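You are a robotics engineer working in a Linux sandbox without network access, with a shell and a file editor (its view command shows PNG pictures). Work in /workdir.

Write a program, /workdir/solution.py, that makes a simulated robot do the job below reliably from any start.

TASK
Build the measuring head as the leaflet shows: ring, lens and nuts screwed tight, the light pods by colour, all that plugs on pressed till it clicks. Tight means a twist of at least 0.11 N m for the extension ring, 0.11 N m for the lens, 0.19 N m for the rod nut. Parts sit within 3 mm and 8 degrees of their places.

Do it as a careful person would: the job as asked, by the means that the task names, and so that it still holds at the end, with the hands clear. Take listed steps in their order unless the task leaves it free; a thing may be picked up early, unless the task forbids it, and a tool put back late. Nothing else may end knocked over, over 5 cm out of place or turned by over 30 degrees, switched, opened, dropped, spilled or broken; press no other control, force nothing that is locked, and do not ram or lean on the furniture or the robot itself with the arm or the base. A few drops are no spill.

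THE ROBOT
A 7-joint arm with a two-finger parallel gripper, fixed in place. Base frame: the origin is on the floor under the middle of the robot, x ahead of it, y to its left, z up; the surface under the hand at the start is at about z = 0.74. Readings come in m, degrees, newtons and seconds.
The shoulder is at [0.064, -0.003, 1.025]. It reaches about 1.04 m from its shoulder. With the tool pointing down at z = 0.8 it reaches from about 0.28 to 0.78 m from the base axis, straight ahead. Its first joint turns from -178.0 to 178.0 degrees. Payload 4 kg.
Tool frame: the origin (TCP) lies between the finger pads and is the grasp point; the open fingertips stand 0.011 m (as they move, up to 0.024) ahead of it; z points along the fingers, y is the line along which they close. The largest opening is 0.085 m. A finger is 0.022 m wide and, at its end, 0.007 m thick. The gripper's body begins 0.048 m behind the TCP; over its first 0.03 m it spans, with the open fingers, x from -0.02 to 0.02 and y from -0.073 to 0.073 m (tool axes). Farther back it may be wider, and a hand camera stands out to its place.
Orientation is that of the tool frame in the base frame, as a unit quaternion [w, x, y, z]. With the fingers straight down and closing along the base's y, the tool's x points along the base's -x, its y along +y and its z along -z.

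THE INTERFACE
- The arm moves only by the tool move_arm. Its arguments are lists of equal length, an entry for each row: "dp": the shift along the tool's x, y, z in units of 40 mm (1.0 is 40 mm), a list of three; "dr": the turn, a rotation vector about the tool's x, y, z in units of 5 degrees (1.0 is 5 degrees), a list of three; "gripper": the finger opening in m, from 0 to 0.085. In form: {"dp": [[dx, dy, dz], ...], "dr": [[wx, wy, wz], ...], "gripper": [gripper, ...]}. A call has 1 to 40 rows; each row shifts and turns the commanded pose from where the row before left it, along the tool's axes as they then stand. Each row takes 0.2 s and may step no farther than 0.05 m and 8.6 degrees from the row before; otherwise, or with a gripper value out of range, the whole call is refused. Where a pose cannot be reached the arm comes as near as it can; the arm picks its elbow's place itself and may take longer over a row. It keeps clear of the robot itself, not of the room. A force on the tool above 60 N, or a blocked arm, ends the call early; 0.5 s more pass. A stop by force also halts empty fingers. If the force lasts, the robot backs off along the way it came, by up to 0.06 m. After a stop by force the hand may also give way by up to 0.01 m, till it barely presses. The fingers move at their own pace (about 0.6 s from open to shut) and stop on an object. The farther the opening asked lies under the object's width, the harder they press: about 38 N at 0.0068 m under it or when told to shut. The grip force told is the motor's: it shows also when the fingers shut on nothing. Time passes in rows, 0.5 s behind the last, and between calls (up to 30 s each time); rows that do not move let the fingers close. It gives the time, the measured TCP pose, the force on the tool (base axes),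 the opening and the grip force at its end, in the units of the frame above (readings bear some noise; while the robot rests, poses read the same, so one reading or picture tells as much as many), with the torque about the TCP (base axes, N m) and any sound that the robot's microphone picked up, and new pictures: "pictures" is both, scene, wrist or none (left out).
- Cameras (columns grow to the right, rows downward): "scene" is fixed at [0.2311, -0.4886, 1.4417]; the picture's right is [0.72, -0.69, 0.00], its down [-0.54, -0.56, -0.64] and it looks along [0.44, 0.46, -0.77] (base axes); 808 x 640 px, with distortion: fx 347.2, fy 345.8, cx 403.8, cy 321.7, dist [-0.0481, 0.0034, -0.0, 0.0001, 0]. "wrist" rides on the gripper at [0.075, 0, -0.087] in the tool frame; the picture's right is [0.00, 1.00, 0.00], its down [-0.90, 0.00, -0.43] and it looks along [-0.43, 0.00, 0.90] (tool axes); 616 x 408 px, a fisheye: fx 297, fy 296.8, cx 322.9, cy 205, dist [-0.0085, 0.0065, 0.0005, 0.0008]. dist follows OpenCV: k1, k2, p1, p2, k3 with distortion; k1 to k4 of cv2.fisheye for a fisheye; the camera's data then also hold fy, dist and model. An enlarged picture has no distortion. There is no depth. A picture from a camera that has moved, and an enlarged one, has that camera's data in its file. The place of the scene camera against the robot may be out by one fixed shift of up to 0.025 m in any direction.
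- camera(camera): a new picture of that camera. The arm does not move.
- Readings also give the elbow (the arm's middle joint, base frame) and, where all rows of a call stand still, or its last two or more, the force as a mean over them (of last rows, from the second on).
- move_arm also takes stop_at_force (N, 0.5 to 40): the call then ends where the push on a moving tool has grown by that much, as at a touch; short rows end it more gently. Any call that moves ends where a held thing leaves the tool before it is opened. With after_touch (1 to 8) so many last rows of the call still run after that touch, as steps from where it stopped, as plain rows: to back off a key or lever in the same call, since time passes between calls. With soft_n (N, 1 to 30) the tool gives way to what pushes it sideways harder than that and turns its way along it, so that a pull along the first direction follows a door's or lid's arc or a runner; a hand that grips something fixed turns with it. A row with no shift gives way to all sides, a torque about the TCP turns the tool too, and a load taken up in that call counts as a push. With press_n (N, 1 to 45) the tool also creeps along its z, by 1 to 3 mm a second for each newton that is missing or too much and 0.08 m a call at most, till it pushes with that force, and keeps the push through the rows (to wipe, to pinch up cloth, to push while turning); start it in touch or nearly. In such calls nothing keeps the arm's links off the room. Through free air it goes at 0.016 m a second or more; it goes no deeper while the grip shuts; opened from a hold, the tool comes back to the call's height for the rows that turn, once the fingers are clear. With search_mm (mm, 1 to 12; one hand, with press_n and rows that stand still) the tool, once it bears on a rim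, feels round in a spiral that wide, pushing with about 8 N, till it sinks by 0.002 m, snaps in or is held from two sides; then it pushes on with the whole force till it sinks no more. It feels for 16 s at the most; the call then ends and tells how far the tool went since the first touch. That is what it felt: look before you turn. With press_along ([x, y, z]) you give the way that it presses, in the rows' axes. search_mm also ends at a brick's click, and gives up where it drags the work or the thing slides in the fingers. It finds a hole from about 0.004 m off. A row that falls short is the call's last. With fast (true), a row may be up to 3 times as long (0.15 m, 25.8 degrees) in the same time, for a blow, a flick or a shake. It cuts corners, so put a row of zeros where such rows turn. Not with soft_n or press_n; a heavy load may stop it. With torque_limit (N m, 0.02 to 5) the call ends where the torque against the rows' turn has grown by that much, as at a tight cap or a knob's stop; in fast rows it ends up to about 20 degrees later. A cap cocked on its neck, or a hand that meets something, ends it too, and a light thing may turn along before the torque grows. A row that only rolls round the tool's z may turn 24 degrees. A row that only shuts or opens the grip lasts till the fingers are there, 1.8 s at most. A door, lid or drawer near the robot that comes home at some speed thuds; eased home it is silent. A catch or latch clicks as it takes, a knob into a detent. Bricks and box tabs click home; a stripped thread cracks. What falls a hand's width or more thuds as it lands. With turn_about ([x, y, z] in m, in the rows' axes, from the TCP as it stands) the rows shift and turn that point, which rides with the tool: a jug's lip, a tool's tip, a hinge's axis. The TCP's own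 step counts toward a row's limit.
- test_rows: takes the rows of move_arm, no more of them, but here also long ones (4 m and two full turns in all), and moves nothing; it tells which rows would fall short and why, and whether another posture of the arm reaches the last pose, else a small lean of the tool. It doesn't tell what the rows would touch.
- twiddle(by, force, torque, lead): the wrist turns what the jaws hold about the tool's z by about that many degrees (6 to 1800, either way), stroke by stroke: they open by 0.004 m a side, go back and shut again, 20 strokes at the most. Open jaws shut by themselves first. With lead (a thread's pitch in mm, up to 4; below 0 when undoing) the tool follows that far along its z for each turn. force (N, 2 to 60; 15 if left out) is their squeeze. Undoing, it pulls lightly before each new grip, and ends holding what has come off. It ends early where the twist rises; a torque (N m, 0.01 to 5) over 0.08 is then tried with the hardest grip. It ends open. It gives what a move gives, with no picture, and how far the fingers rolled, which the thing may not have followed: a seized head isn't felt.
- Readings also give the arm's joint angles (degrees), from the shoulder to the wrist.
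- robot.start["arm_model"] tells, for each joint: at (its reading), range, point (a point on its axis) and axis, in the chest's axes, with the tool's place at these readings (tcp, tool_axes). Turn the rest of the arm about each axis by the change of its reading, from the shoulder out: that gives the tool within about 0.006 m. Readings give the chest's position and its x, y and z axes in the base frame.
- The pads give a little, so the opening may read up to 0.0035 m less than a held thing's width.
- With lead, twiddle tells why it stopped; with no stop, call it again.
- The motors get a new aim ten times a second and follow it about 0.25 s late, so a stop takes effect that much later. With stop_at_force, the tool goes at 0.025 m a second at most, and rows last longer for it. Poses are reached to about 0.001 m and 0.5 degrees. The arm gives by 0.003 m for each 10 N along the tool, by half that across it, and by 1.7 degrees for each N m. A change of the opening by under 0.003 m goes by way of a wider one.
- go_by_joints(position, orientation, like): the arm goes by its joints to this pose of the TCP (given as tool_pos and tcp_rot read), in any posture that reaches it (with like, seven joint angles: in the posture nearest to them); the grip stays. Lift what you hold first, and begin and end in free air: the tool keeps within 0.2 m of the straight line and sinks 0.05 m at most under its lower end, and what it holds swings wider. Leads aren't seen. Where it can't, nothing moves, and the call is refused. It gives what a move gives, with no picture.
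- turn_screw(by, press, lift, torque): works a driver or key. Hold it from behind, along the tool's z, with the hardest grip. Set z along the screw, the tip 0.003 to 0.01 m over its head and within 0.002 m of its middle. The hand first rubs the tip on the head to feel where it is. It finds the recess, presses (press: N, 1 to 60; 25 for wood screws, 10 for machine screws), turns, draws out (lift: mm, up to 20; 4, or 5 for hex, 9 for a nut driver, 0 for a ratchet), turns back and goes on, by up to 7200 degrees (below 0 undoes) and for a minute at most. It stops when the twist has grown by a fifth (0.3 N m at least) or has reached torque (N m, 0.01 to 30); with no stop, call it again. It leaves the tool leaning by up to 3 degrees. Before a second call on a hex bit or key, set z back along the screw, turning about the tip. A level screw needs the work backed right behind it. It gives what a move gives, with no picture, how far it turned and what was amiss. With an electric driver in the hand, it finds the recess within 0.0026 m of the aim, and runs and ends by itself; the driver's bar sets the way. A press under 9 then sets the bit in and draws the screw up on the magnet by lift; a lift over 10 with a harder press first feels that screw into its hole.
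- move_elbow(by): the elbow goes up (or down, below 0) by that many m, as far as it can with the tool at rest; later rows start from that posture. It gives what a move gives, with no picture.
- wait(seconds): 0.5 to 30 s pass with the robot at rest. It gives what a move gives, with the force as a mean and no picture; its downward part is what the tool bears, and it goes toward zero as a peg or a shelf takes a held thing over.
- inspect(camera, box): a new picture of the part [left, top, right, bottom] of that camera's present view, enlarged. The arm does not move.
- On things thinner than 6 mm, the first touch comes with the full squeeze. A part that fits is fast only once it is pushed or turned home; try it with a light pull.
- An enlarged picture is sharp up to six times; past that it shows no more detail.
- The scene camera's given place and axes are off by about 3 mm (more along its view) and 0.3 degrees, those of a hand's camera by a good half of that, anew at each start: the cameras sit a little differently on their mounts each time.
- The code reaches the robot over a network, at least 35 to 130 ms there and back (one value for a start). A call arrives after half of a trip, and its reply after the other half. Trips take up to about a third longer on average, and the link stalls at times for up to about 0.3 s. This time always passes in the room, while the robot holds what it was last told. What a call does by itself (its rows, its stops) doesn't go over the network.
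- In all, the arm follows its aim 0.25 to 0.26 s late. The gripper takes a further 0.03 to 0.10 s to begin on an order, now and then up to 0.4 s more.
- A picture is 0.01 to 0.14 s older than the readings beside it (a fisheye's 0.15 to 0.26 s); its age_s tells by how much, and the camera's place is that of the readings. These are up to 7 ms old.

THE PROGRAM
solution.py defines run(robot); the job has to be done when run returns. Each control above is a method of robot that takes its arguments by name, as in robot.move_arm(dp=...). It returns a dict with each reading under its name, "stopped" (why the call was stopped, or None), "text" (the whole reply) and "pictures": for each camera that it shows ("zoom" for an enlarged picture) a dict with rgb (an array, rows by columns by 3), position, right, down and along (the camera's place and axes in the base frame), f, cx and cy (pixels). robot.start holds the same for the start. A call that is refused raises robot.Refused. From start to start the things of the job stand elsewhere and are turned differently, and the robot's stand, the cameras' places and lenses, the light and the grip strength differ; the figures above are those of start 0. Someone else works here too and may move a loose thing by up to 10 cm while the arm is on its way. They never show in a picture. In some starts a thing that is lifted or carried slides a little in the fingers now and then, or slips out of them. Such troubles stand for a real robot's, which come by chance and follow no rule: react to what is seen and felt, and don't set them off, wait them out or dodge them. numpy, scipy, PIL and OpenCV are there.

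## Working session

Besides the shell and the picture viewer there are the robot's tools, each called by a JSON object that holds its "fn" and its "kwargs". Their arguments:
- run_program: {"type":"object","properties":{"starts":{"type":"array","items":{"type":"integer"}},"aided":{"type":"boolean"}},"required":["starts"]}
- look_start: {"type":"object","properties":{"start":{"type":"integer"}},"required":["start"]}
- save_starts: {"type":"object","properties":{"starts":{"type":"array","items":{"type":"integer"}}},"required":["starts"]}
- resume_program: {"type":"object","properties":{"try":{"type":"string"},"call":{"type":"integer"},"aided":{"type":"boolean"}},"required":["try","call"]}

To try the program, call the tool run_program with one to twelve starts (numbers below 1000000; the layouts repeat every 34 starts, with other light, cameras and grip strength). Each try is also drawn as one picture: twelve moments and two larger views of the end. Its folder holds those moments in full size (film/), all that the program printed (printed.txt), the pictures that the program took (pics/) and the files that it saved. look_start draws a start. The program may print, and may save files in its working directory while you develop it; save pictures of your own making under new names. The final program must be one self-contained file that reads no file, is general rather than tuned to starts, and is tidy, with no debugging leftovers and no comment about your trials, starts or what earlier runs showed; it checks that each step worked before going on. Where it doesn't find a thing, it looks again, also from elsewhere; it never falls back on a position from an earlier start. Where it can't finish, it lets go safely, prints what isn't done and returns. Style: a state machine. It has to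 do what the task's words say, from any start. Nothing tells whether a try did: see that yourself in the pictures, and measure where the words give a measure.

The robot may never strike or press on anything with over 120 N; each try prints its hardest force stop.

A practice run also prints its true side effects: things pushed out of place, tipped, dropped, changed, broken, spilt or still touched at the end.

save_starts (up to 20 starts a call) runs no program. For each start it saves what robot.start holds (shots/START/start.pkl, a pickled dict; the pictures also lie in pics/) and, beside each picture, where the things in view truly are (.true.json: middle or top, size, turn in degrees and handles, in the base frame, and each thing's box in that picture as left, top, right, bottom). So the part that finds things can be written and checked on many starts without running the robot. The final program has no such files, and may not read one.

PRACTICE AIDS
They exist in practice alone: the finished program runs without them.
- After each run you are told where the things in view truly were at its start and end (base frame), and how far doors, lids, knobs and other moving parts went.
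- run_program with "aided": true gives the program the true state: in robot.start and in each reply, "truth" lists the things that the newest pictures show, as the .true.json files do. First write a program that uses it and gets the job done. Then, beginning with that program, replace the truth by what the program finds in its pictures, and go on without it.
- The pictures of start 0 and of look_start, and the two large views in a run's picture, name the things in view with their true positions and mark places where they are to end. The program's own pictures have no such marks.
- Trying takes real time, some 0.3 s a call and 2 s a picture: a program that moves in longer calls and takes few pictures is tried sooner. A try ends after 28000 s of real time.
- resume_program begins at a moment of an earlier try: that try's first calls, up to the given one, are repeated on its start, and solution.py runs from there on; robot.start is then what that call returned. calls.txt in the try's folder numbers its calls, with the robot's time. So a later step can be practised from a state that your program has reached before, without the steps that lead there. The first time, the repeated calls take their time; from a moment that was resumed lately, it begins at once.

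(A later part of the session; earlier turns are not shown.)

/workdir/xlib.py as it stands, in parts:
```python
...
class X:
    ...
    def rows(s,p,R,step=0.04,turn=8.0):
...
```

```bash
cd /workdir && cat > v37.py <<'E'
import sys,glob,cv2,numpy as np,json
run=sys.argv[1]; starts=sys.argv[3:]; rows=[]
for s in starts:
    d=f'runs/{run}_start{s}'
    calls=[l.split() for l in open(d+'/calls.txt')]
    pics=sorted(glob.glob(d+'/pics/*_zoom.png'),key=lambda p:int(p.split('/')[-1].split('_')[0]))
    ins=[i for i,c in enumerate(calls) if c[3]=='inspect']
    last=max(i for i,c in enumerate(calls) if c[3]=='twiddle')
    k=[n for n,i in enumerate(ins) if i>last]
    print(s,len(pics),len(ins),'twiddles',sum(c[3]=='twiddle' for c in calls))
    off=len(ins)-len(pics)
    a=cv2.imread(pics[k[1]-off]); film=cv2.imread(d+'/film.png')
    b=film[600:1000,640:1280]
    a=cv2.resize(a,(400,400),interpolation=cv2.INTER_AREA); c=cv2.resize(cv2.imread(pics[-1]),(400,400),interpolation=cv2.INTER_AREA)
    r=np.hstack([a,b,c]); cv2.putText(r,s,(5,20),cv2.FONT_HERSHEY_SIMPLEX,0.7,(0,255,255),2); rows.append(r)
cv2.imwrite(sys.argv[2],np.vstack(rows))
E
python v37.py 037 v/e1.png 204 205 206 207; python v37.py 037 v/e2.png 208 209 210; python v37.py 037 v/e3.png 211 212 213
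```

```text
204 122 122 twiddles 10
205 132 132 twiddles 10
206 123 123 twiddles 10
207 117 117 twiddles 10
208 135 135 twiddles 10
209 126 126 twiddles 10
210 134 134 twiddles 10
211 156 156 twiddles 10
212 145 145 twiddles 10
213 128 128 twiddles 10
```

View /workdir/v/e1.png

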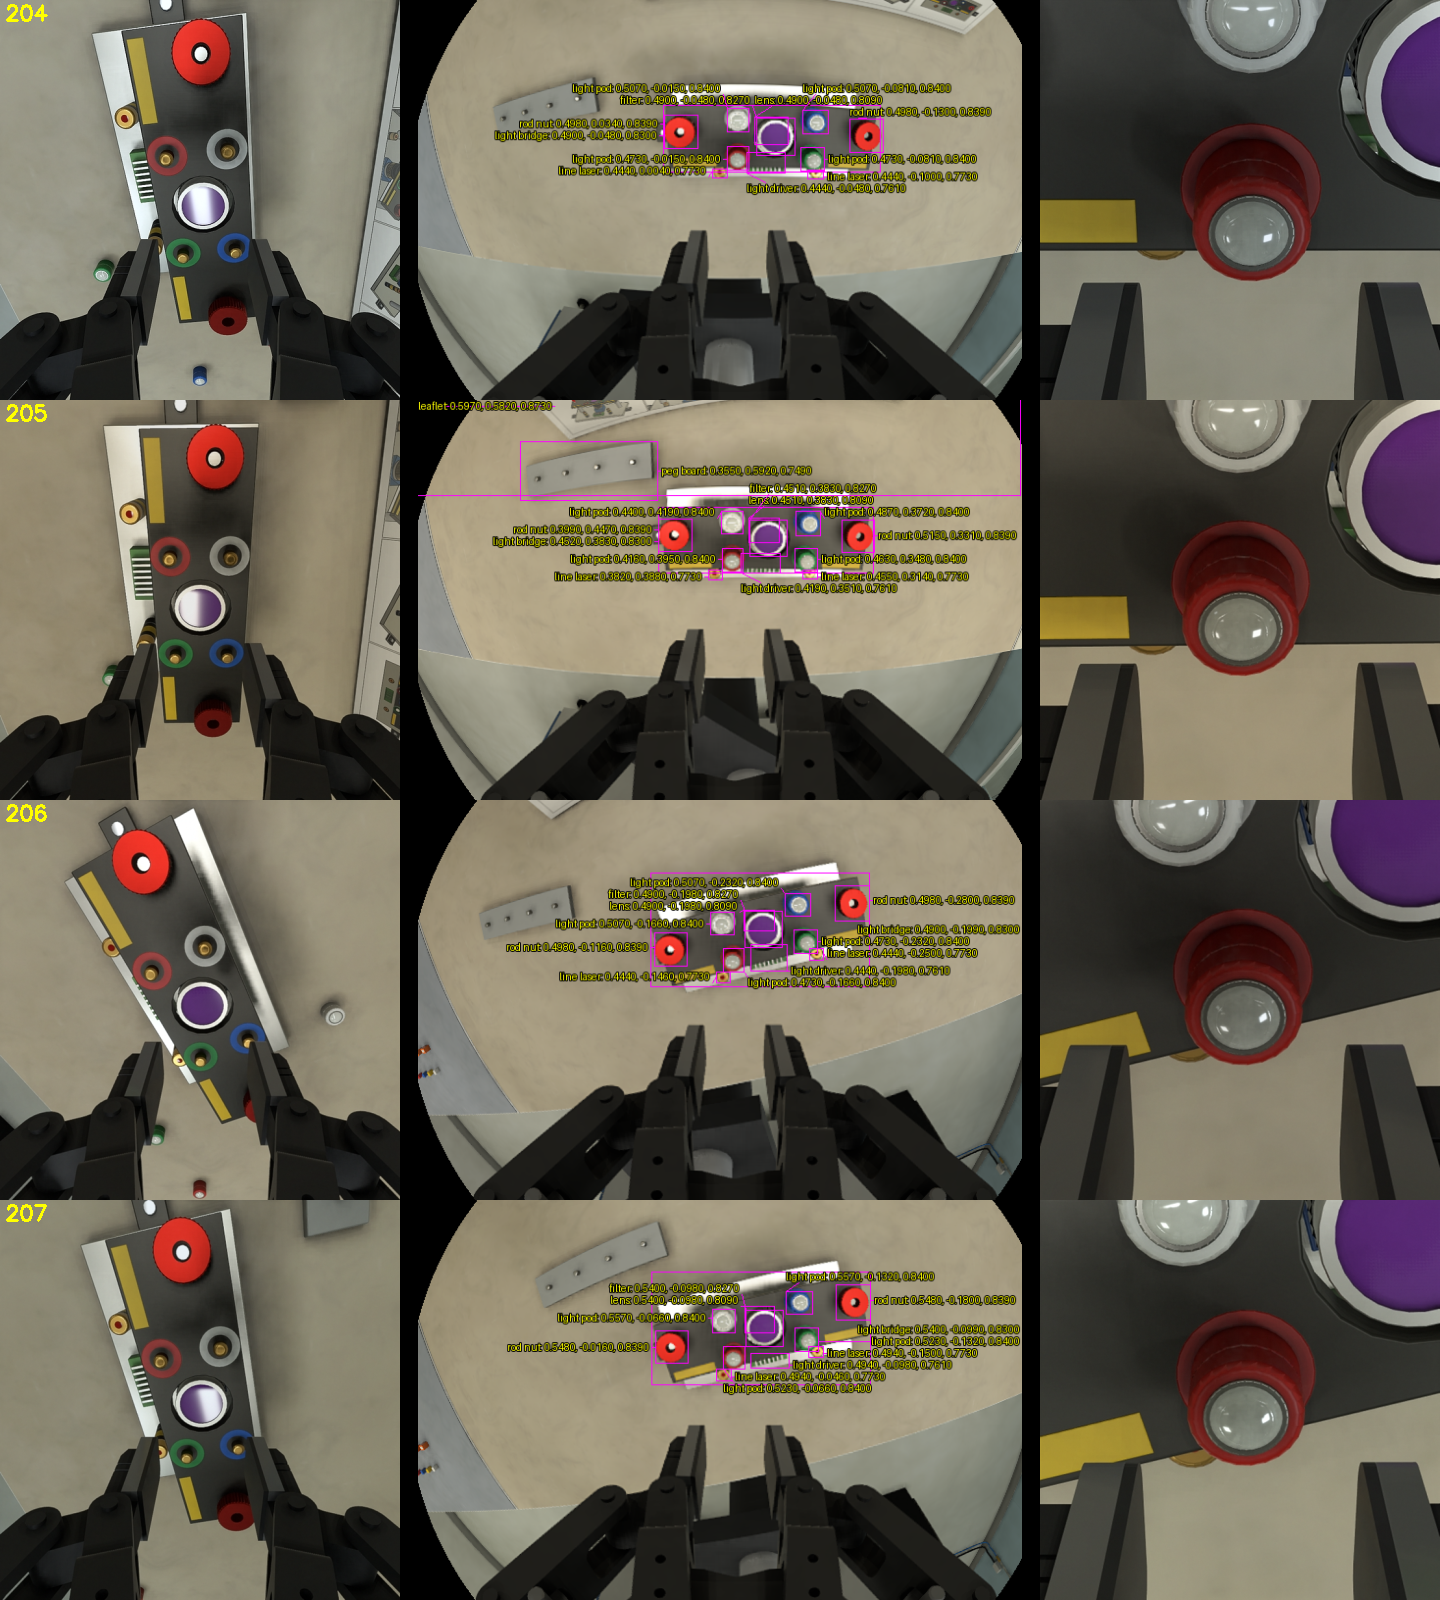

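View /workdir/v/e2.png

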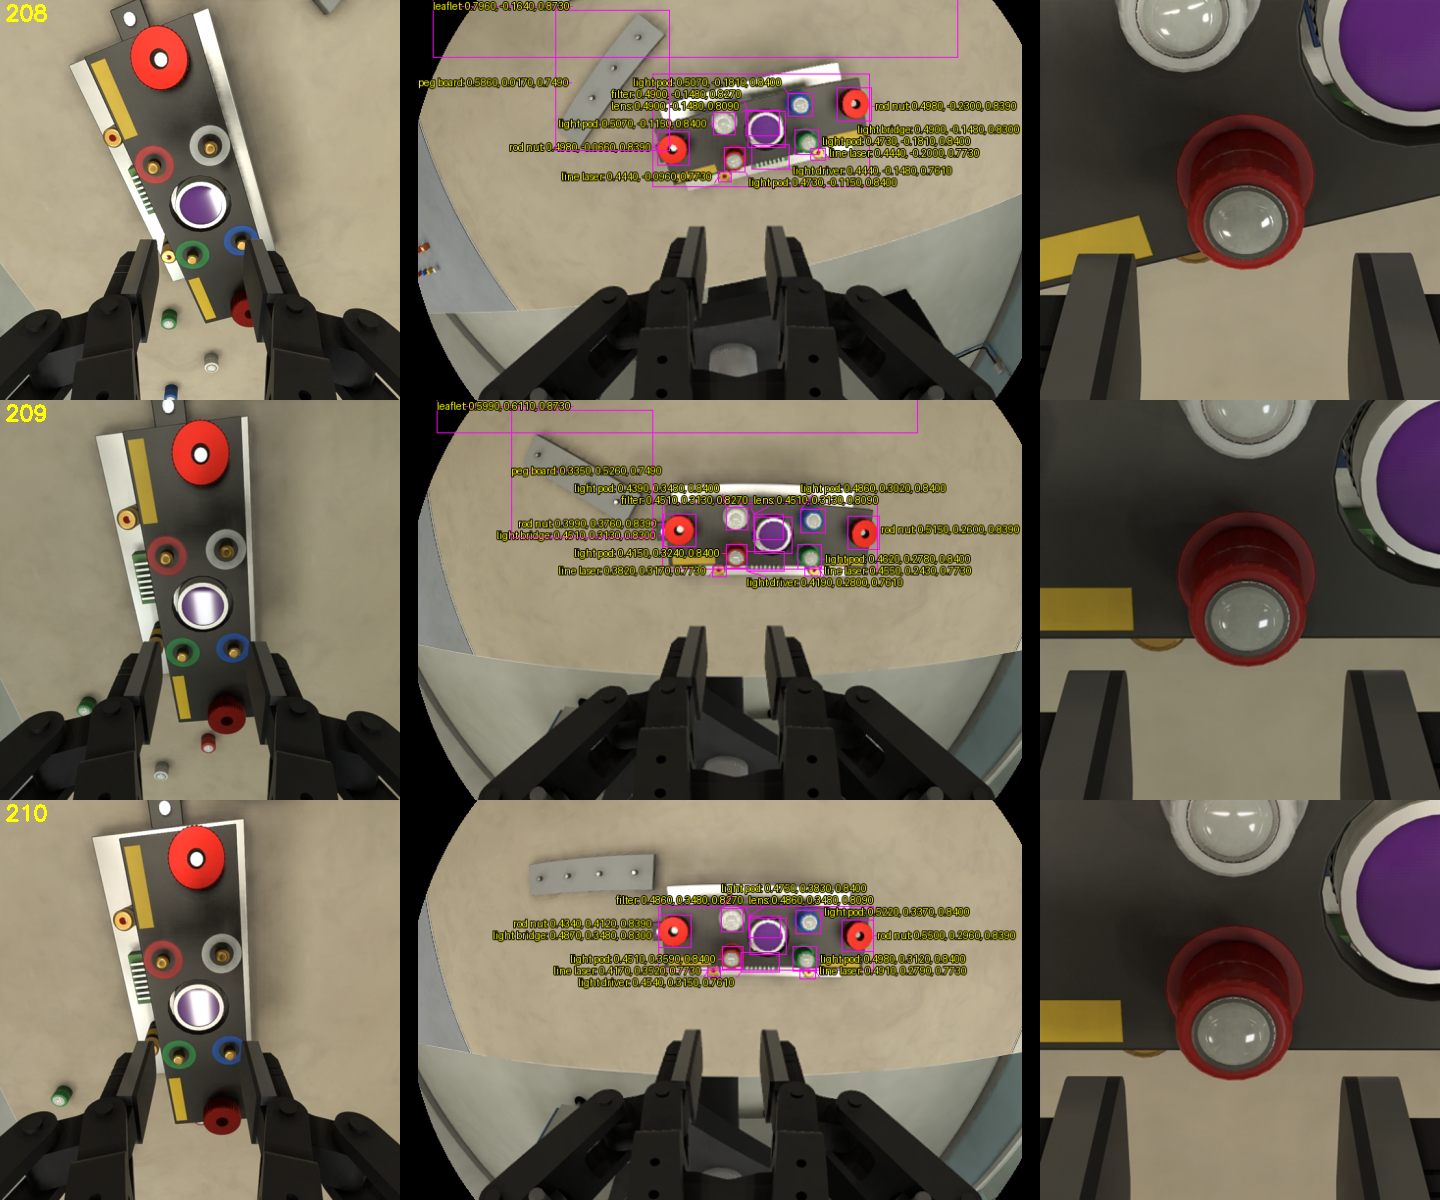

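View /workdir/v/e3.png

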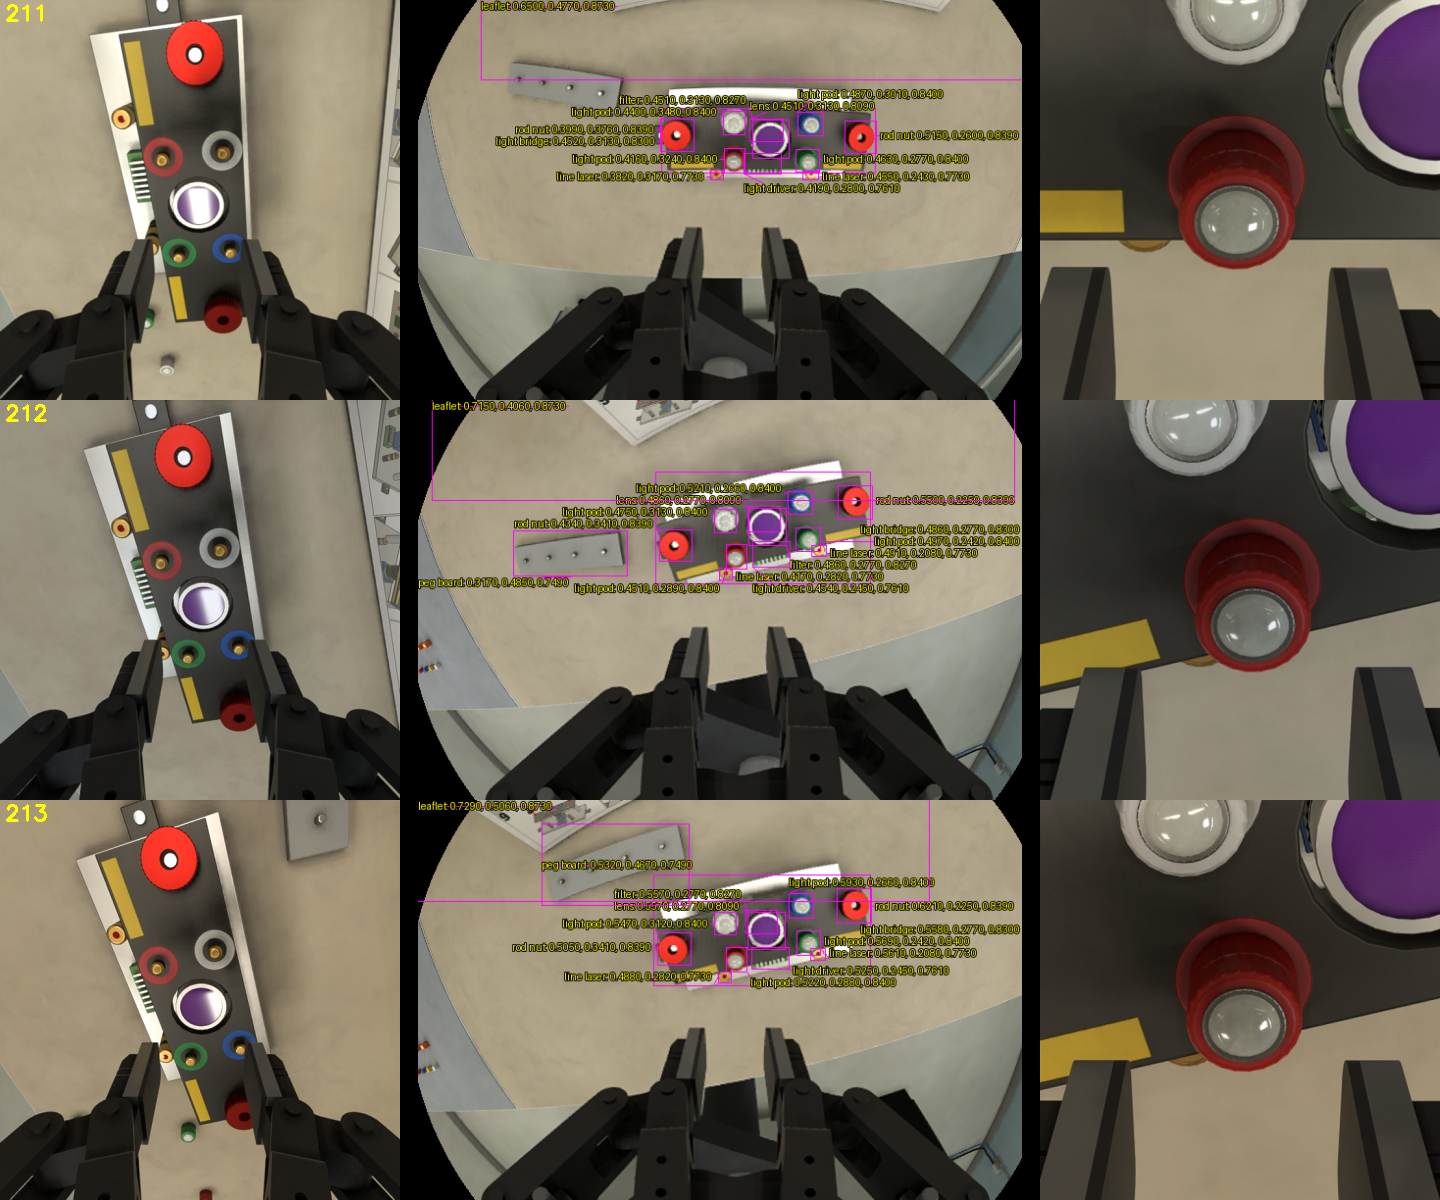

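```bash
cd /workdir && cat > cs.py <<'E'
import sys,glob,cv2,numpy as np
run,s=sys.argv[1:3]; d=f'runs/{run}_start{s}'
a,b=(int(x) for x in sys.argv[3:5]) if len(sys.argv)>3 else (19,999); size=int(sys.argv[5]) if len(sys.argv)>5 else 118
calls=[l.split() for l in open(d+'/calls.txt')]; ins=[c for c in calls if c[3]=='inspect']
pics=sorted(glob.glob(d+'/pics/*_zoom.png'),key=lambda p:int(p.split('/')[-1].split('_')[0]))
T=[]
for k,(p,c) in list(enumerate(zip(pics,ins)))[a:b]:
    im=cv2.resize(cv2.imread(p),(size,size),interpolation=cv2.INTER_AREA)
    for col,th in (((0,0,0),3),((0,255,255),1)): cv2.putText(im,f'{k} {float(c[1]):.0f}s',(2,12),cv2.FONT_HERSHEY_SIMPLEX,0.4,col,th)
    T.append(im)
n=1540//size
while len(T)%n: T.append(T[0]*0)
cv2.imwrite(f'v/cs{s}.png',np.vstack([np.hstack(T[i:i+n]) for i in range(0,len(T),n)]))
E
for s in 204 205 206 207 208 209 210 211 212 213; do python cs.py 037 $s; done; cat runs/037_start211/pics/$(ls runs/037_start211/pics | grep json | sed -n 30p)
```

```text
{"position": [0.5092, 0.3626, 0.9458], "right": [0.7039, -0.7103, 0.0014], "down": [-0.6412, -0.6346, 0.4314], "along": [-0.3055, -0.3045, -0.9022], "f": 1001.3, "cx": 311.2, "cy": 136.2, "age_s": 0.203}
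```

View /workdir/v/cs211.png

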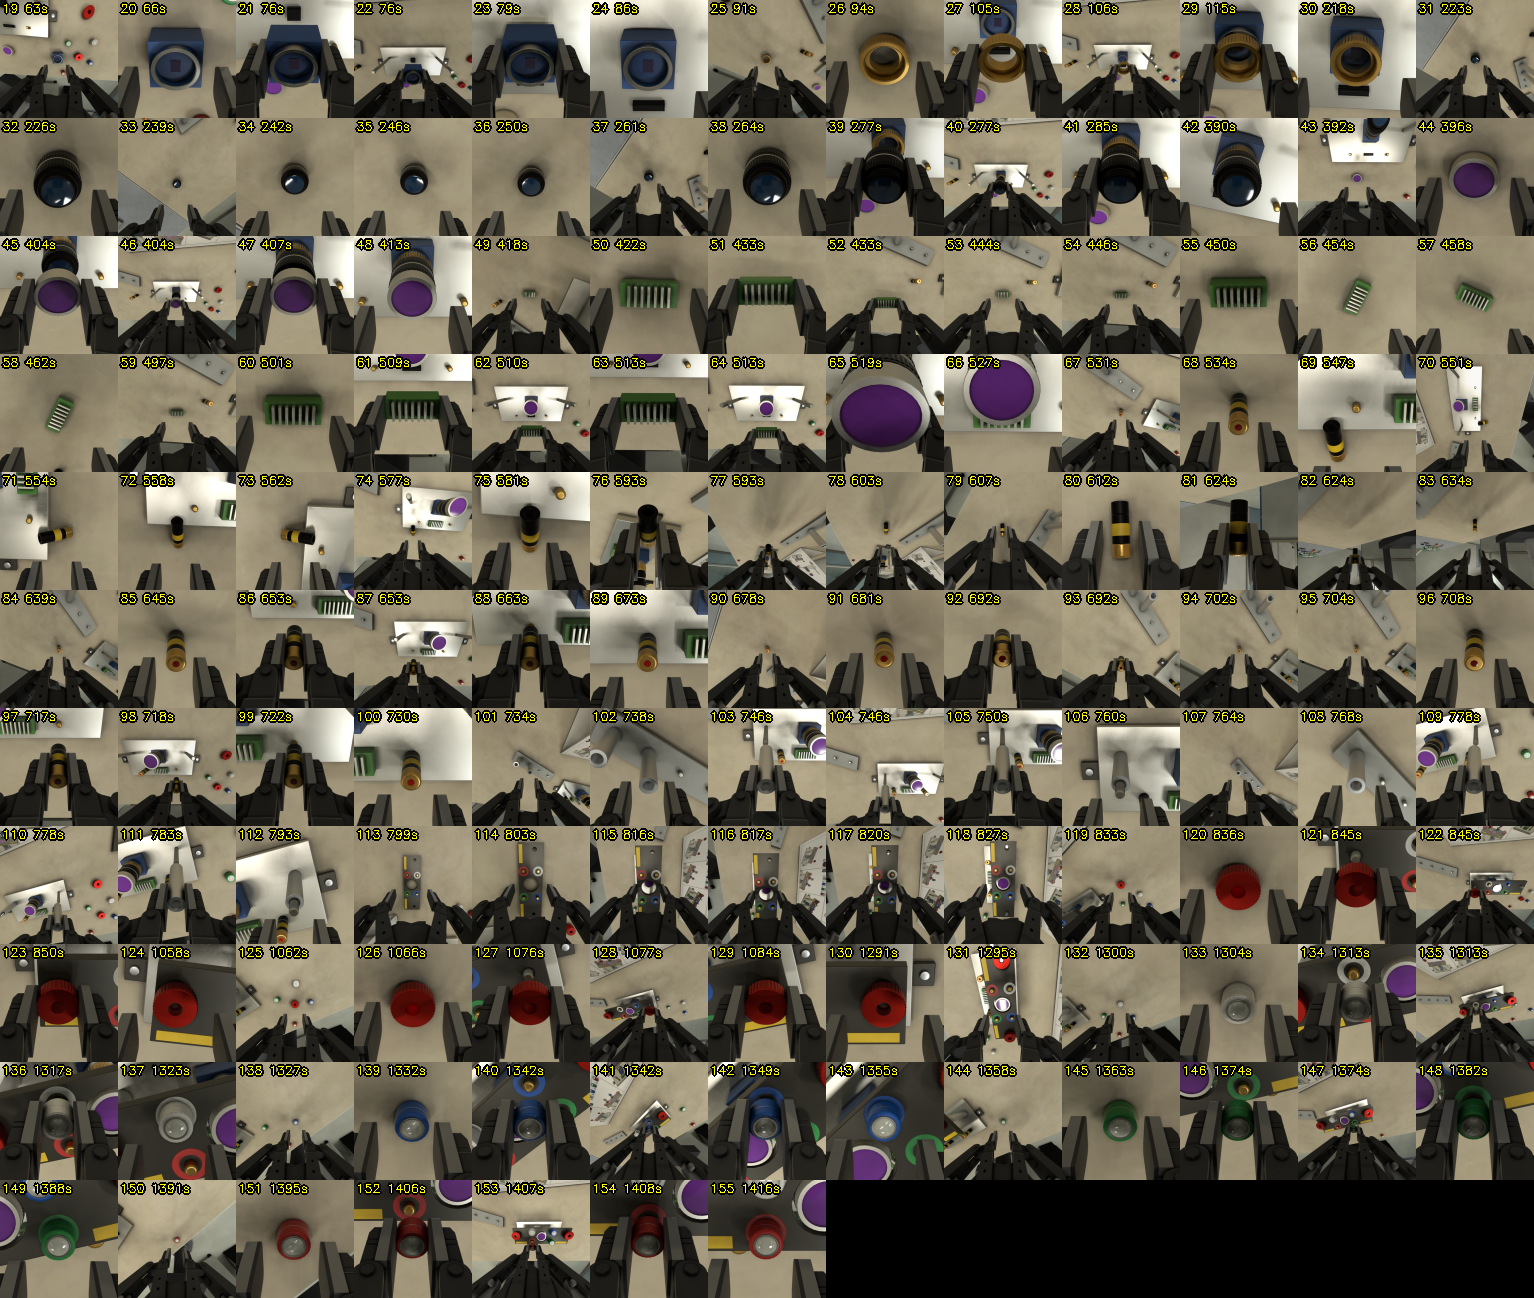

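{"fn": "run_program", "kwargs": {"starts": [214,215,216,217,218,219,220,221,222,223], "aided": false}}

```text
start 214: the program ran to its end; ended at 1444 s after 559 calls; force stops 0; side effects: none; picture: runs/038_start214/film.png
truly, at the start (base frame, m): spacer tube middle [0.266, 0.523, 0.785], turned -31.0 degrees; spacer tube middle [0.305, 0.499, 0.785], turned -31.0 degrees; light bridge middle [0.734, 0.233, 0.748], turned -56.0 degrees; camera middle [0.496, 0.526, 0.755], turned 55.0 degrees; extension ring middle [0.229, 0.439, 0.748], turned 163.0 degrees; lens middle [0.089, 0.398, 0.758], turned 106.0 degrees; filter middle [0.417, 0.186, 0.745], turned -140.0 degrees; line laser middle [0.359, 0.581, 0.761], turned -71.0 degrees; line laser middle [0.44, 0.361, 0.773], turned -82.0 degrees; light driver middle [0.238, 0.368, 0.749], turned -136.0 degrees; rod nut middle [0.569, 0.314, 0.747], turned -136.0 degrees; rod nut middle [0.61, 0.151, 0.747], turned -96.0 degrees; light pod middle [0.725, 0.011, 0.747], turned 106.0 degrees; light pod middle [0.568, 0.116, 0.747], turned -58.0 degrees; light pod middle [0.665, -0.104, 0.747], turned -68.0 degrees; light pod middle [0.48, 0.149, 0.747], turned -99.0 degrees
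truly, at the end (base frame, m): spacer tube middle [0.514, 0.26, 0.787], turned -106.0 degrees; spacer tube middle [0.398, 0.377, 0.787], turned -44.0 degrees; light bridge middle [0.451, 0.312, 0.83], turned -45.0 degrees; camera middle [0.451, 0.313, 0.767], turned 135.0 degrees; extension ring middle [0.451, 0.313, 0.786], turned 126.0 degrees; lens middle [0.451, 0.313, 0.809], turned 62.0 degrees; filter middle [0.451, 0.313, 0.827], turned -120.0 degrees; line laser middle [0.382, 0.317, 0.773], turned -84.0 degrees; line laser middle [0.455, 0.243, 0.773], turned -53.0 degrees; light driver middle [0.419, 0.28, 0.761], turned 135.0 degrees; rod nut middle [0.399, 0.376, 0.839], turned -139.0 degrees; rod nut middle [0.515, 0.26, 0.839], turned -96.0 degrees; light pod middle [0.416, 0.323, 0.84], turned 150.0 degrees; light pod middle [0.463, 0.277, 0.84], turned -43.0 degrees; light pod middle [0.487, 0.301, 0.84], turned -50.0 degrees; light pod middle [0.44, 0.347, 0.84], turned -69.0 degrees
The measuring head is built.

start 215: the program ran to its end; ended at 1209 s after 445 calls; force stops 0; side effects: none; picture: runs/038_start215/film.png
truly, at the start (base frame, m): spacer tube middle [0.459, 0.593, 0.785], turned -46.0 degrees; spacer tube middle [0.491, 0.56, 0.785], turned -46.0 degrees; light bridge middle [0.939, 0.076, 0.748], turned 180.0 degrees; camera middle [0.373, 0.295, 0.755], turned 39.0 degrees; extension ring middle [0.229, 0.356, 0.748], turned 110.0 degrees; lens middle [0.271, 0.588, 0.758], turned -13.0 degrees; filter middle [0.484, 0.113, 0.745], turned -101.0 degrees; line laser middle [0.295, 0.546, 0.761], turned 35.0 degrees; line laser middle [0.718, 0.292, 0.761], turned 118.0 degrees; light driver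 middle [0.449, 0.207, 0.749], turned 88.0 degrees; rod nut middle [0.643, 0.354, 0.747], turned 48.0 degrees; rod nut middle [0.811, 0.215, 0.747], turned -43.0 degrees; light pod middle [0.67, 0.045, 0.747], turned 110.0 degrees; light pod middle [0.685, 0.215, 0.747], turned -37.0 degrees; light pod middle [0.793, 0.024, 0.747], turned 10.0 degrees; light pod middle [0.569, 0.071, 0.747], turned 8.0 degrees
truly, at the end (base frame, m): spacer tube middle [0.621, 0.224, 0.787], turned -91.0 degrees; spacer tube middle [0.505, 0.34, 0.787], turned -61.0 degrees; light bridge middle [0.558, 0.277, 0.83], turned -45.0 degrees; camera middle [0.557, 0.277, 0.767], turned 45.0 degrees; extension ring middle [0.557, 0.277, 0.786], turned 80.0 degrees; lens middle [0.557, 0.277, 0.809], turned -61.0 degrees; filter middle [0.557, 0.277, 0.827], turned -86.0 degrees; line laser middle [0.488, 0.281, 0.773], turned 4.0 degrees; line laser middle [0.561, 0.208, 0.773], turned 138.0 degrees; light driver middle [0.525, 0.245, 0.761], turned 135.0 degrees; rod nut middle [0.505, 0.341, 0.839], turned 29.0 degrees; rod nut middle [0.621, 0.225, 0.839], turned -75.0 degrees; light pod middle [0.522, 0.289, 0.84], turned 140.0 degrees; light pod middle [0.569, 0.242, 0.84], turned 7.0 degrees; light pod middle [0.593, 0.266, 0.84], turned 9.0 degrees; light pod middle [0.546, 0.313, 0.84], turned 22.0 degrees
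The measuring head is built.

start 216: the program ran to its end; ended at 1186 s after 435 calls; force stops 0; side effects: none; picture: runs/038_start216/film.png
truly, at the start (base frame, m): spacer tube middle [0.369, 0.629, 0.785], turned -44.0 degrees; spacer tube middle [0.402, 0.597, 0.785], turned -44.0 degrees; light bridge middle [0.808, 0.149, 0.748], turned 112.0 degrees; camera middle [0.627, 0.371, 0.755], turned -165.0 degrees; extension ring middle [0.288, 0.368, 0.748], turned 167.0 degrees; lens middle [0.189, 0.486, 0.758], turned 157.0 degrees; filter middle [0.37, 0.408, 0.745], turned -139.0 degrees; line laser middle [0.44, 0.397, 0.761], turned 63.0 degrees; line laser middle [0.66, 0.299, 0.761], turned 52.0 degrees; light driver middle [0.469, 0.455, 0.749], turned 140.0 degrees; rod nut middle [0.603, 0.068, 0.747], turned 137.0 degrees; rod nut middle [0.691, -0.029, 0.747], turned -120.0 degrees; light pod middle [0.714, -0.082, 0.747], turned 12.0 degrees; light pod middle [0.476, 0.137, 0.747], turned -146.0 degrees; light pod middle [0.805, -0.087, 0.747], turned -60.0 degrees; light pod middle [0.539, 0.034, 0.747], turned 69.0 degrees
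truly, at the end (base frame, m): spacer tube middle [0.621, 0.225, 0.787], turned -90.0 degrees; spacer tube middle [0.504, 0.341, 0.787], turned -75.0 degrees; light bridge middle [0.557, 0.277, 0.83], turned -45.0 degrees; camera middle [0.557, 0.277, 0.767], turned -135.0 degrees; extension ring middle [0.557, 0.277, 0.786], turned 140.0 degrees; lens middle [0.557, 0.277, 0.809], turned 116.0 degrees; filter middle [0.557, 0.277, 0.827], turned -168.0 degrees; line laser middle [0.488, 0.282, 0.773], turned 48.0 degrees; line laser middle [0.561, 0.208, 0.773], turned 67.0 degrees; light driver middle [0.525, 0.245, 0.761], turned 135.0 degrees; rod nut middle [0.505, 0.341, 0.839], turned 148.0 degrees; rod nut middle [0.621, 0.225, 0.839], turned -132.0 degrees; light pod middle [0.521, 0.288, 0.84], turned 42.0 degrees; light pod middle [0.568, 0.242, 0.84], turned -131.0 degrees; light pod middle [0.592, 0.266, 0.84], turned -60.0 degrees; light pod middle [0.545, 0.312, 0.84], turned 84.0 degrees
The measuring head is built.

start 217: the program ran to its end; ended at 1206 s after 457 calls; force stops 0; side effects: none; picture: runs/038_start217/film.png
truly, at the start (base frame, m): spacer tube middle [0.297, 0.734, 0.785], turned -56.0 degrees; spacer tube middle [0.323, 0.696, 0.785], turned -56.0 degrees; light bridge middle [0.67, 0.403, 0.748], turned -41.0 degrees; camera middle [0.526, 0.533, 0.755], turned -135.0 degrees; extension ring middle [0.2, 0.446, 0.748], turned 71.0 degrees; lens middle [0.236, 0.584, 0.758], turned 33.0 degrees; filter middle [0.361, 0.378, 0.745], turned 108.0 degrees; line laser middle [0.339, 0.508, 0.761], turned 163.0 degrees; line laser middle [0.345, 0.566, 0.761], turned -133.0 degrees; light driver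 middle [0.416, 0.522, 0.749], turned 40.0 degrees; rod nut middle [0.648, 0.269, 0.747], turned -176.0 degrees; rod nut middle [0.612, 0.2, 0.747], turned 41.0 degrees; light pod middle [0.623, 0.132, 0.747], turned 119.0 degrees; light pod middle [0.414, 0.209, 0.747], turned 112.0 degrees; light pod middle [0.692, 0.221, 0.747], turned -59.0 degrees; light pod middle [0.535, 0.291, 0.747], turned 121.0 degrees
truly, at the end (base frame, m): spacer tube middle [0.55, 0.366, 0.787], turned -103.0 degrees; spacer tube middle [0.434, 0.482, 0.787], turned -71.0 degrees; light bridge middle [0.486, 0.419, 0.83], turned -45.0 degrees; camera middle [0.486, 0.419, 0.767], turned -135.0 degrees; extension ring middle [0.486, 0.419, 0.786], turned 46.0 degrees; lens middle [0.486, 0.419, 0.809], turned 8.0 degrees; filter middle [0.486, 0.419, 0.827], turned 109.0 degrees; line laser middle [0.417, 0.423, 0.773], turned 148.0 degrees; line laser middle [0.491, 0.349, 0.773], turned -148.0 degrees; light driver middle [0.454, 0.386, 0.761], turned -45.0 degrees; rod nut middle [0.434, 0.482, 0.839], turned -179.0 degrees; rod nut middle [0.55, 0.366, 0.839], turned 34.0 degrees; light pod middle [0.451, 0.431, 0.84], turned 149.0 degrees; light pod middle [0.498, 0.384, 0.84], turned 126.0 degrees; light pod middle [0.522, 0.408, 0.84], turned -45.0 degrees; light pod middle [0.475, 0.455, 0.84], turned -179.0 degrees
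The measuring head is built.

start 218: the program ran to its end; ended at 1157 s after 417 calls; force stops 0; side effects: none; picture: runs/038_start218/film.png
truly, at the start (base frame, m): spacer tube middle [0.406, 0.539, 0.785], turned -41.0 degrees; spacer tube middle [0.441, 0.509, 0.785], turned -41.0 degrees; light bridge middle [0.882, 0.274, 0.748], turned -28.0 degrees; camera middle [0.357, 0.324, 0.755], turned 157.0 degrees; extension ring middle [0.352, 0.507, 0.748], turned -29.0 degrees; lens middle [0.245, 0.486, 0.758], turned -55.0 degrees; filter middle [0.58, 0.405, 0.745], turned -128.0 degrees; line laser middle [0.647, 0.329, 0.761], turned 105.0 degrees; line laser middle [0.305, 0.525, 0.761], turned 48.0 degrees; light driver middle [0.173, 0.596, 0.749], turned -56.0 degrees; rod nut middle [0.59, 0.167, 0.747], turned 95.0 degrees; rod nut middle [0.682, 0.288, 0.747], turned 155.0 degrees; light pod middle [0.652, 0.122, 0.747], turned -76.0 degrees; light pod middle [0.554, 0.116, 0.747], turned -172.0 degrees; light pod middle [0.742, 0.079, 0.747], turned -39.0 degrees; light pod middle [0.536, 0.066, 0.747], turned -147.0 degrees
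truly, at the end (base frame, m): spacer tube middle [0.585, 0.261, 0.787], turned -72.0 degrees; spacer tube middle [0.469, 0.376, 0.787], turned -57.0 degrees; light bridge middle [0.521, 0.313, 0.83], turned -45.0 degrees; camera middle [0.522, 0.313, 0.767], turned 135.0 degrees; extension ring middle [0.522, 0.313, 0.786], turned -41.0 degrees; lens middle [0.522, 0.313, 0.809], turned -96.0 degrees; filter middle [0.522, 0.313, 0.827], turned -142.0 degrees; line laser middle [0.452, 0.317, 0.773], turned 121.0 degrees; line laser middle [0.526, 0.243, 0.773], turned 33.0 degrees; light driver middle [0.489, 0.28, 0.761], turned -45.0 degrees; rod nut middle [0.585, 0.26, 0.839], turned 56.0 degrees; rod nut middle [0.469, 0.376, 0.839], turned 152.0 degrees; light pod middle [0.486, 0.324, 0.84], turned -62.0 degrees; light pod middle [0.533, 0.277, 0.84], turned -158.0 degrees; light pod middle [0.557, 0.301, 0.84], turned -9.0 degrees; light pod middle [0.51, 0.348, 0.84], turned -147.0 degrees
The measuring head is built.

start 219: the program ran to its end; ended at 1323 s after 487 calls; force stops 0; side effects: none; picture: runs/038_start219/film.png
truly, at the start (base frame, m): spacer tube middle [0.465, 0.678, 0.785], turned -46.0 degrees; spacer tube middle [0.498, 0.645, 0.785], turned -46.0 degrees; light bridge middle [0.736, 0.346, 0.748], turned -77.0 degrees; camera middle [0.451, 0.517, 0.755], turned -85.0 degrees; extension ring middle [0.229, 0.509, 0.748], turned -26.0 degrees; lens middle [0.13, 0.545, 0.758], turned 71.0 degrees; filter middle [0.371, 0.286, 0.745], turned 66.0 degrees; line laser middle [0.344, 0.638, 0.761], turned -107.0 degrees; line laser middle [0.397, 0.364, 0.761], turned 75.0 degrees; light driver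 middle [0.422, 0.318, 0.749], turned 139.0 degrees; rod nut middle [0.629, 0.257, 0.747], turned -24.0 degrees; rod nut middle [0.705, 0.125, 0.747], turned 162.0 degrees; light pod middle [0.562, 0.159, 0.747], turned -129.0 degrees; light pod middle [0.413, 0.234, 0.747], turned 4.0 degrees; light pod middle [0.615, 0.066, 0.747], turned -137.0 degrees; light pod middle [0.546, 0.088, 0.747], turned 142.0 degrees
truly, at the end (base frame, m): spacer tube middle [0.469, 0.447, 0.787], turned -60.0 degrees; spacer tube middle [0.586, 0.331, 0.787], turned -168.0 degrees; light bridge middle [0.521, 0.383, 0.83], turned -45.0 degrees; camera middle [0.522, 0.383, 0.767], turned -134.0 degrees; extension ring middle [0.522, 0.383, 0.786], turned -53.0 degrees; lens middle [0.522, 0.383, 0.809], turned 30.0 degrees; filter middle [0.522, 0.383, 0.827], turned 65.0 degrees; line laser middle [0.526, 0.314, 0.773], turned -122.0 degrees; line laser middle [0.452, 0.388, 0.773], turned 76.0 degrees; light driver middle [0.489, 0.351, 0.761], turned 135.0 degrees; rod nut middle [0.469, 0.447, 0.839], turned 3.0 degrees; rod nut middle [0.585, 0.331, 0.839], turned 155.0 degrees; light pod middle [0.486, 0.394, 0.84], turned -99.0 degrees; light pod middle [0.533, 0.348, 0.84], turned 4.0 degrees; light pod middle [0.557, 0.372, 0.84], turned -137.0 degrees; light pod middle [0.51, 0.418, 0.84], turned 158.0 degrees
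The measuring head is built.

start 220: the program ran to its end; ended at 1505 s after 572 calls; force stops 0; side effects: none; picture: runs/038_start220/film.png
truly, at the start (base frame, m): spacer tube middle [0.406, 0.549, 0.785], turned -52.0 degrees; spacer tube middle [0.434, 0.512, 0.785], turned -52.0 degrees; light bridge middle [0.806, 0.231, 0.748], turned 140.0 degrees; camera middle [0.234, 0.376, 0.755], turned 54.0 degrees; extension ring middle [0.422, 0.363, 0.748], turned 165.0 degrees; lens middle [0.38, 0.44, 0.758], turned -123.0 degrees; filter middle [0.564, 0.392, 0.745], turned -54.0 degrees; line laser middle [0.503, 0.672, 0.761], turned 130.0 degrees; line laser middle [0.646, 0.341, 0.761], turned 45.0 degrees; light driver middle [0.479, 0.236, 0.749], turned 115.0 degrees; rod nut middle [0.754, 0.156, 0.747], turned 66.0 degrees; rod nut middle [0.79, 0.122, 0.747], turned -113.0 degrees; light pod middle [0.672, -0.011, 0.747], turned 89.0 degrees; light pod middle [0.563, -0.014, 0.747], turned 137.0 degrees; light pod middle [0.726, -0.015, 0.747], turned -174.0 degrees; light pod middle [0.598, 0.073, 0.747], turned -92.0 degrees
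truly, at the end (base frame, m): spacer tube middle [0.54, 0.306, 0.787], turned -81.0 degrees; light bridge middle [0.593, 0.242, 0.83], turned -45.0 degrees; camera middle [0.593, 0.242, 0.767], turned 45.0 degrees; lens middle [0.593, 0.242, 0.809], turned -149.0 degrees; filter middle [0.593, 0.242, 0.827], turned -69.0 degrees; line laser middle [0.597, 0.173, 0.773], turned 76.0 degrees; line laser middle [0.523, 0.246, 0.773], turned 45.0 degrees; light driver middle [0.56, 0.209, 0.761], turned 135.0 degrees; rod nut middle [0.54, 0.306, 0.839], turned 83.0 degrees; rod nut middle [0.656, 0.19, 0.839], turned -134.0 degrees; light pod middle [0.558, 0.253, 0.84], turned 119.0 degrees; light pod middle [0.604, 0.207, 0.84], turned 152.0 degrees; light pod middle [0.628, 0.231, 0.84], turned -174.0 degrees; light pod middle [0.582, 0.277, 0.84], turned -77.0 degrees; peg board middle [0.448, 0.494, 0.749], turned -52.0 degrees; leaflet middle [0.838, 0.456, 0.873], turned -48.0 degrees
The measuring head is built.

start 221: the program ran to its end; ended at 1299 s after 511 calls; force stops 0; side effects: none; picture: runs/038_start221/film.png
truly, at the start (base frame, m): spacer tube middle [0.743, 0.357, 0.785], turned -92.0 degrees; spacer tube middle [0.741, 0.311, 0.785], turned -92.0 degrees; light bridge middle [0.887, -0.292, 0.748], turned -134.0 degrees; camera middle [0.538, 0.029, 0.755], turned 169.0 degrees; extension ring middle [0.553, 0.155, 0.748], turned 9.0 degrees; lens middle [0.532, 0.413, 0.758], turned 29.0 degrees; filter middle [0.49, 0.311, 0.745], turned -36.0 degrees; line laser middle [0.496, -0.035, 0.761], turned 64.0 degrees; line laser middle [0.676, 0.16, 0.761], turned -32.0 degrees; light driver middle [0.585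, 0.258, 0.749], turned 124.0 degrees; rod nut middle [0.753, -0.093, 0.747], turned 5.0 degrees; rod nut middle [0.727, -0.18, 0.747], turned 45.0 degrees; light pod middle [0.71, -0.297, 0.747], turned 93.0 degrees; light pod middle [0.674, -0.115, 0.747], turned -170.0 degrees; light pod middle [0.542, -0.401, 0.747], turned -43.0 degrees; light pod middle [0.639, -0.341, 0.747], turned 163.0 degrees
truly, at the end (base frame, m): spacer tube middle [0.648, -0.08, 0.787], turned -137.0 degrees; spacer tube middle [0.648, 0.084, 0.787], turned -107.0 degrees; light bridge middle [0.64, 0.002, 0.83], turned -90.0 degrees; camera middle [0.64, 0.002, 0.767], turned 180.0 degrees; extension ring middle [0.64, 0.002, 0.786], turned -5.0 degrees; lens middle [0.64, 0.002, 0.809], turned -15.0 degrees; filter middle [0.64, 0.002, 0.827], turned -67.0 degrees; line laser middle [0.594, 0.054, 0.773], turned 64.0 degrees; line laser middle [0.594, -0.05, 0.773], turned -47.0 degrees; light driver middle [0.594, 0.002, 0.761], turned 90.0 degrees; rod nut middle [0.648, 0.084, 0.839], turned 14.0 degrees; rod nut middle [0.648, -0.08, 0.839], turned 27.0 degrees; light pod middle [0.623, 0.035, 0.84], turned 134.0 degrees; light pod middle [0.623, -0.031, 0.84], turned -96.0 degrees; light pod middle [0.657, -0.031, 0.84], turned 17.0 degrees; light pod middle [0.657, 0.035, 0.84], turned 168.0 degrees
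The measuring head is built.

start 222: the program ran to its end; ended at 1147 s after 411 calls; force stops 0; side effects: none; picture: runs/038_start222/film.png
truly, at the start (base frame, m): spacer tube middle [0.554, 0.15, 0.785], turned -82.0 degrees; spacer tube middle [0.56, 0.105, 0.785], turned -82.0 degrees; light bridge middle [0.613, -0.542, 0.748], turned -31.0 degrees; camera middle [0.655, 0.063, 0.755], turned 106.0 degrees; extension ring middle [0.383, -0.089, 0.748], turned -38.0 degrees; lens middle [0.413, 0.02, 0.758], turned -178.0 degrees; filter middle [0.374, 0.221, 0.745], turned -14.0 degrees; line laser middle [0.485, -0.221, 0.773], turned -142.0 degrees; line laser middle [0.329, -0.128, 0.761], turned -153.0 degrees; light driver middle [0.588, -0.094, 0.749], turned -21.0 degrees; rod nut middle [0.564, -0.304, 0.747], turned -149.0 degrees; rod nut middle [0.538, -0.429, 0.747], turned -157.0 degrees; light pod middle [0.445, -0.424, 0.747], turned -82.0 degrees; light pod middle [0.354, -0.174, 0.747], turned -91.0 degrees; light pod middle [0.383, -0.531, 0.747], turned 50.0 degrees; light pod middle [0.287, -0.362, 0.747], turned -104.0 degrees
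truly, at the end (base frame, m): spacer tube middle [0.498, -0.281, 0.787], turned -128.0 degrees; spacer tube middle [0.498, -0.116, 0.787], turned -113.0 degrees; light bridge middle [0.49, -0.198, 0.83], turned -90.0 degrees; camera middle [0.49, -0.198, 0.767], turned 90.0 degrees; extension ring middle [0.49, -0.198, 0.786], turned -52.0 degrees; lens middle [0.49, -0.198, 0.809], turned 156.0 degrees; filter middle [0.49, -0.198, 0.827], turned -74.0 degrees; line laser middle [0.444, -0.25, 0.773], turned -112.0 degrees; line laser middle [0.444, -0.146, 0.773], turned -138.0 degrees; light driver middle [0.444, -0.198, 0.761], turned -90.0 degrees; rod nut middle [0.498, -0.116, 0.839], turned -152.0 degrees; rod nut middle [0.498, -0.28, 0.839], turned -161.0 degrees; light pod middle [0.473, -0.165, 0.84], turned -53.0 degrees; light pod middle [0.473, -0.231, 0.84], turned -91.0 degrees; light pod middle [0.507, -0.231, 0.84], turned 64.0 degrees; light pod middle [0.507, -0.165, 0.84], turned -75.0 degrees
The measuring head is built.

start 223: the program ran to its end; ended at 1172 s after 413 calls; force stops 0; side effects: none; picture: runs/038_start223/film.png
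truly, at the start (base frame, m): spacer tube middle [0.311, 0.576, 0.785], turned -67.0 degrees; spacer tube middle [0.329, 0.534, 0.785], turned -67.0 degrees; light bridge middle [0.839, -0.012, 0.748], turned -176.0 degrees; camera middle [0.298, 0.333, 0.755], turned -43.0 degrees; extension ring middle [0.23, 0.308, 0.748], turned -18.0 degrees; lens middle [0.141, 0.459, 0.758], turned 7.0 degrees; filter middle [0.447, 0.368, 0.745], turned 86.0 degrees; line laser middle [0.434, 0.424, 0.761], turned 125.0 degrees; line laser middle [0.381, 0.308, 0.761], turned 5.0 degrees; light driver middle [0.362, 0.624, 0.749], turned 121.0 degrees; rod nut middle [0.654, 0.231, 0.747], turned -104.0 degrees; rod nut middle [0.679, 0.012, 0.747], turned -110.0 degrees; light pod middle [0.658, -0.034, 0.747], turned 83.0 degrees; light pod middle [0.422, 0.089, 0.747], turned -117.0 degrees; light pod middle [0.632, -0.1, 0.747], turned 139.0 degrees; light pod middle [0.557, 0.051, 0.747], turned 110.0 degrees
truly, at the end (base frame, m): spacer tube middle [0.585, 0.19, 0.787], turned -112.0 degrees; spacer tube middle [0.47, 0.306, 0.787], turned -97.0 degrees; light bridge middle [0.522, 0.242, 0.83], turned -45.0 degrees; camera middle [0.522, 0.242, 0.767], turned -45.0 degrees; extension ring middle [0.522, 0.242, 0.786], turned -44.0 degrees; lens middle [0.522, 0.242, 0.809], turned -35.0 degrees; filter middle [0.522, 0.242, 0.827], turned 12.0 degrees; line laser middle [0.526, 0.173, 0.773], turned 124.0 degrees; line laser middle [0.453, 0.246, 0.773], turned -9.0 degrees; light driver middle [0.489, 0.209, 0.761], turned 135.0 degrees; rod nut middle [0.469, 0.306, 0.839], turned -109.0 degrees; rod nut middle [0.585, 0.19, 0.839], turned -111.0 degrees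; light pod middle [0.487, 0.254, 0.84], turned 112.0 degrees; light pod middle [0.533, 0.207, 0.84], turned -104.0 degrees; light pod middle [0.557, 0.231, 0.84], turned 154.0 degrees; light pod middle [0.511, 0.277, 0.84], turned 140.0 degrees
The measuring head is built.
```

```bash
cd /workdir && cat > v38.py <<'E'
import sys,glob,cv2,numpy as np
run=sys.argv[1]; T=[]
for s in sys.argv[3:]:
    d=f'runs/{run}_start{s}'
    calls=[l.split() for l in open(d+'/calls.txt')]
    pics=sorted(glob.glob(d+'/pics/*_zoom.png'),key=lambda p:int(p.split('/')[-1].split('_')[0]))
    ins=[i for i,c in enumerate(calls) if c[3]=='inspect']; last=max(i for i,c in enumerate(calls) if c[3]=='twiddle')
    k=[n for n,i in enumerate(ins) if i>last]; print(s,len(pics),'twiddles',sum(c[3]=='twiddle' for c in calls))
    a=cv2.resize(cv2.imread(pics[k[1]]),(260,260),interpolation=cv2.INTER_AREA)
    b=cv2.resize(cv2.imread(d+'/film.png')[640:820,830:1180],(505,260),interpolation=cv2.INTER_CUBIC)
    r=np.hstack([a,b]); cv2.putText(r,s,(5,20),cv2.FONT_HERSHEY_SIMPLEX,0.7,(0,255,255),2); T.append(r)
if len(T)%2: T.append(T[0]*0)
cv2.imwrite(sys.argv[2],np.vstack([np.hstack(T[i:i+2]) for i in range(0,len(T),2)]))
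E
python v38.py 038 v/e1.png 214 215 216 217 218 219 220 221 222 223; for s in 214 220; do python cs.py 038 $s; done
```

```text
214 152 twiddles 10
215 141 twiddles 10
216 123 twiddles 10
217 128 twiddles 10
218 120 twiddles 10
219 146 twiddles 10
220 156 twiddles 10
221 142 twiddles 10
222 121 twiddles 10
223 123 twiddles 10
```

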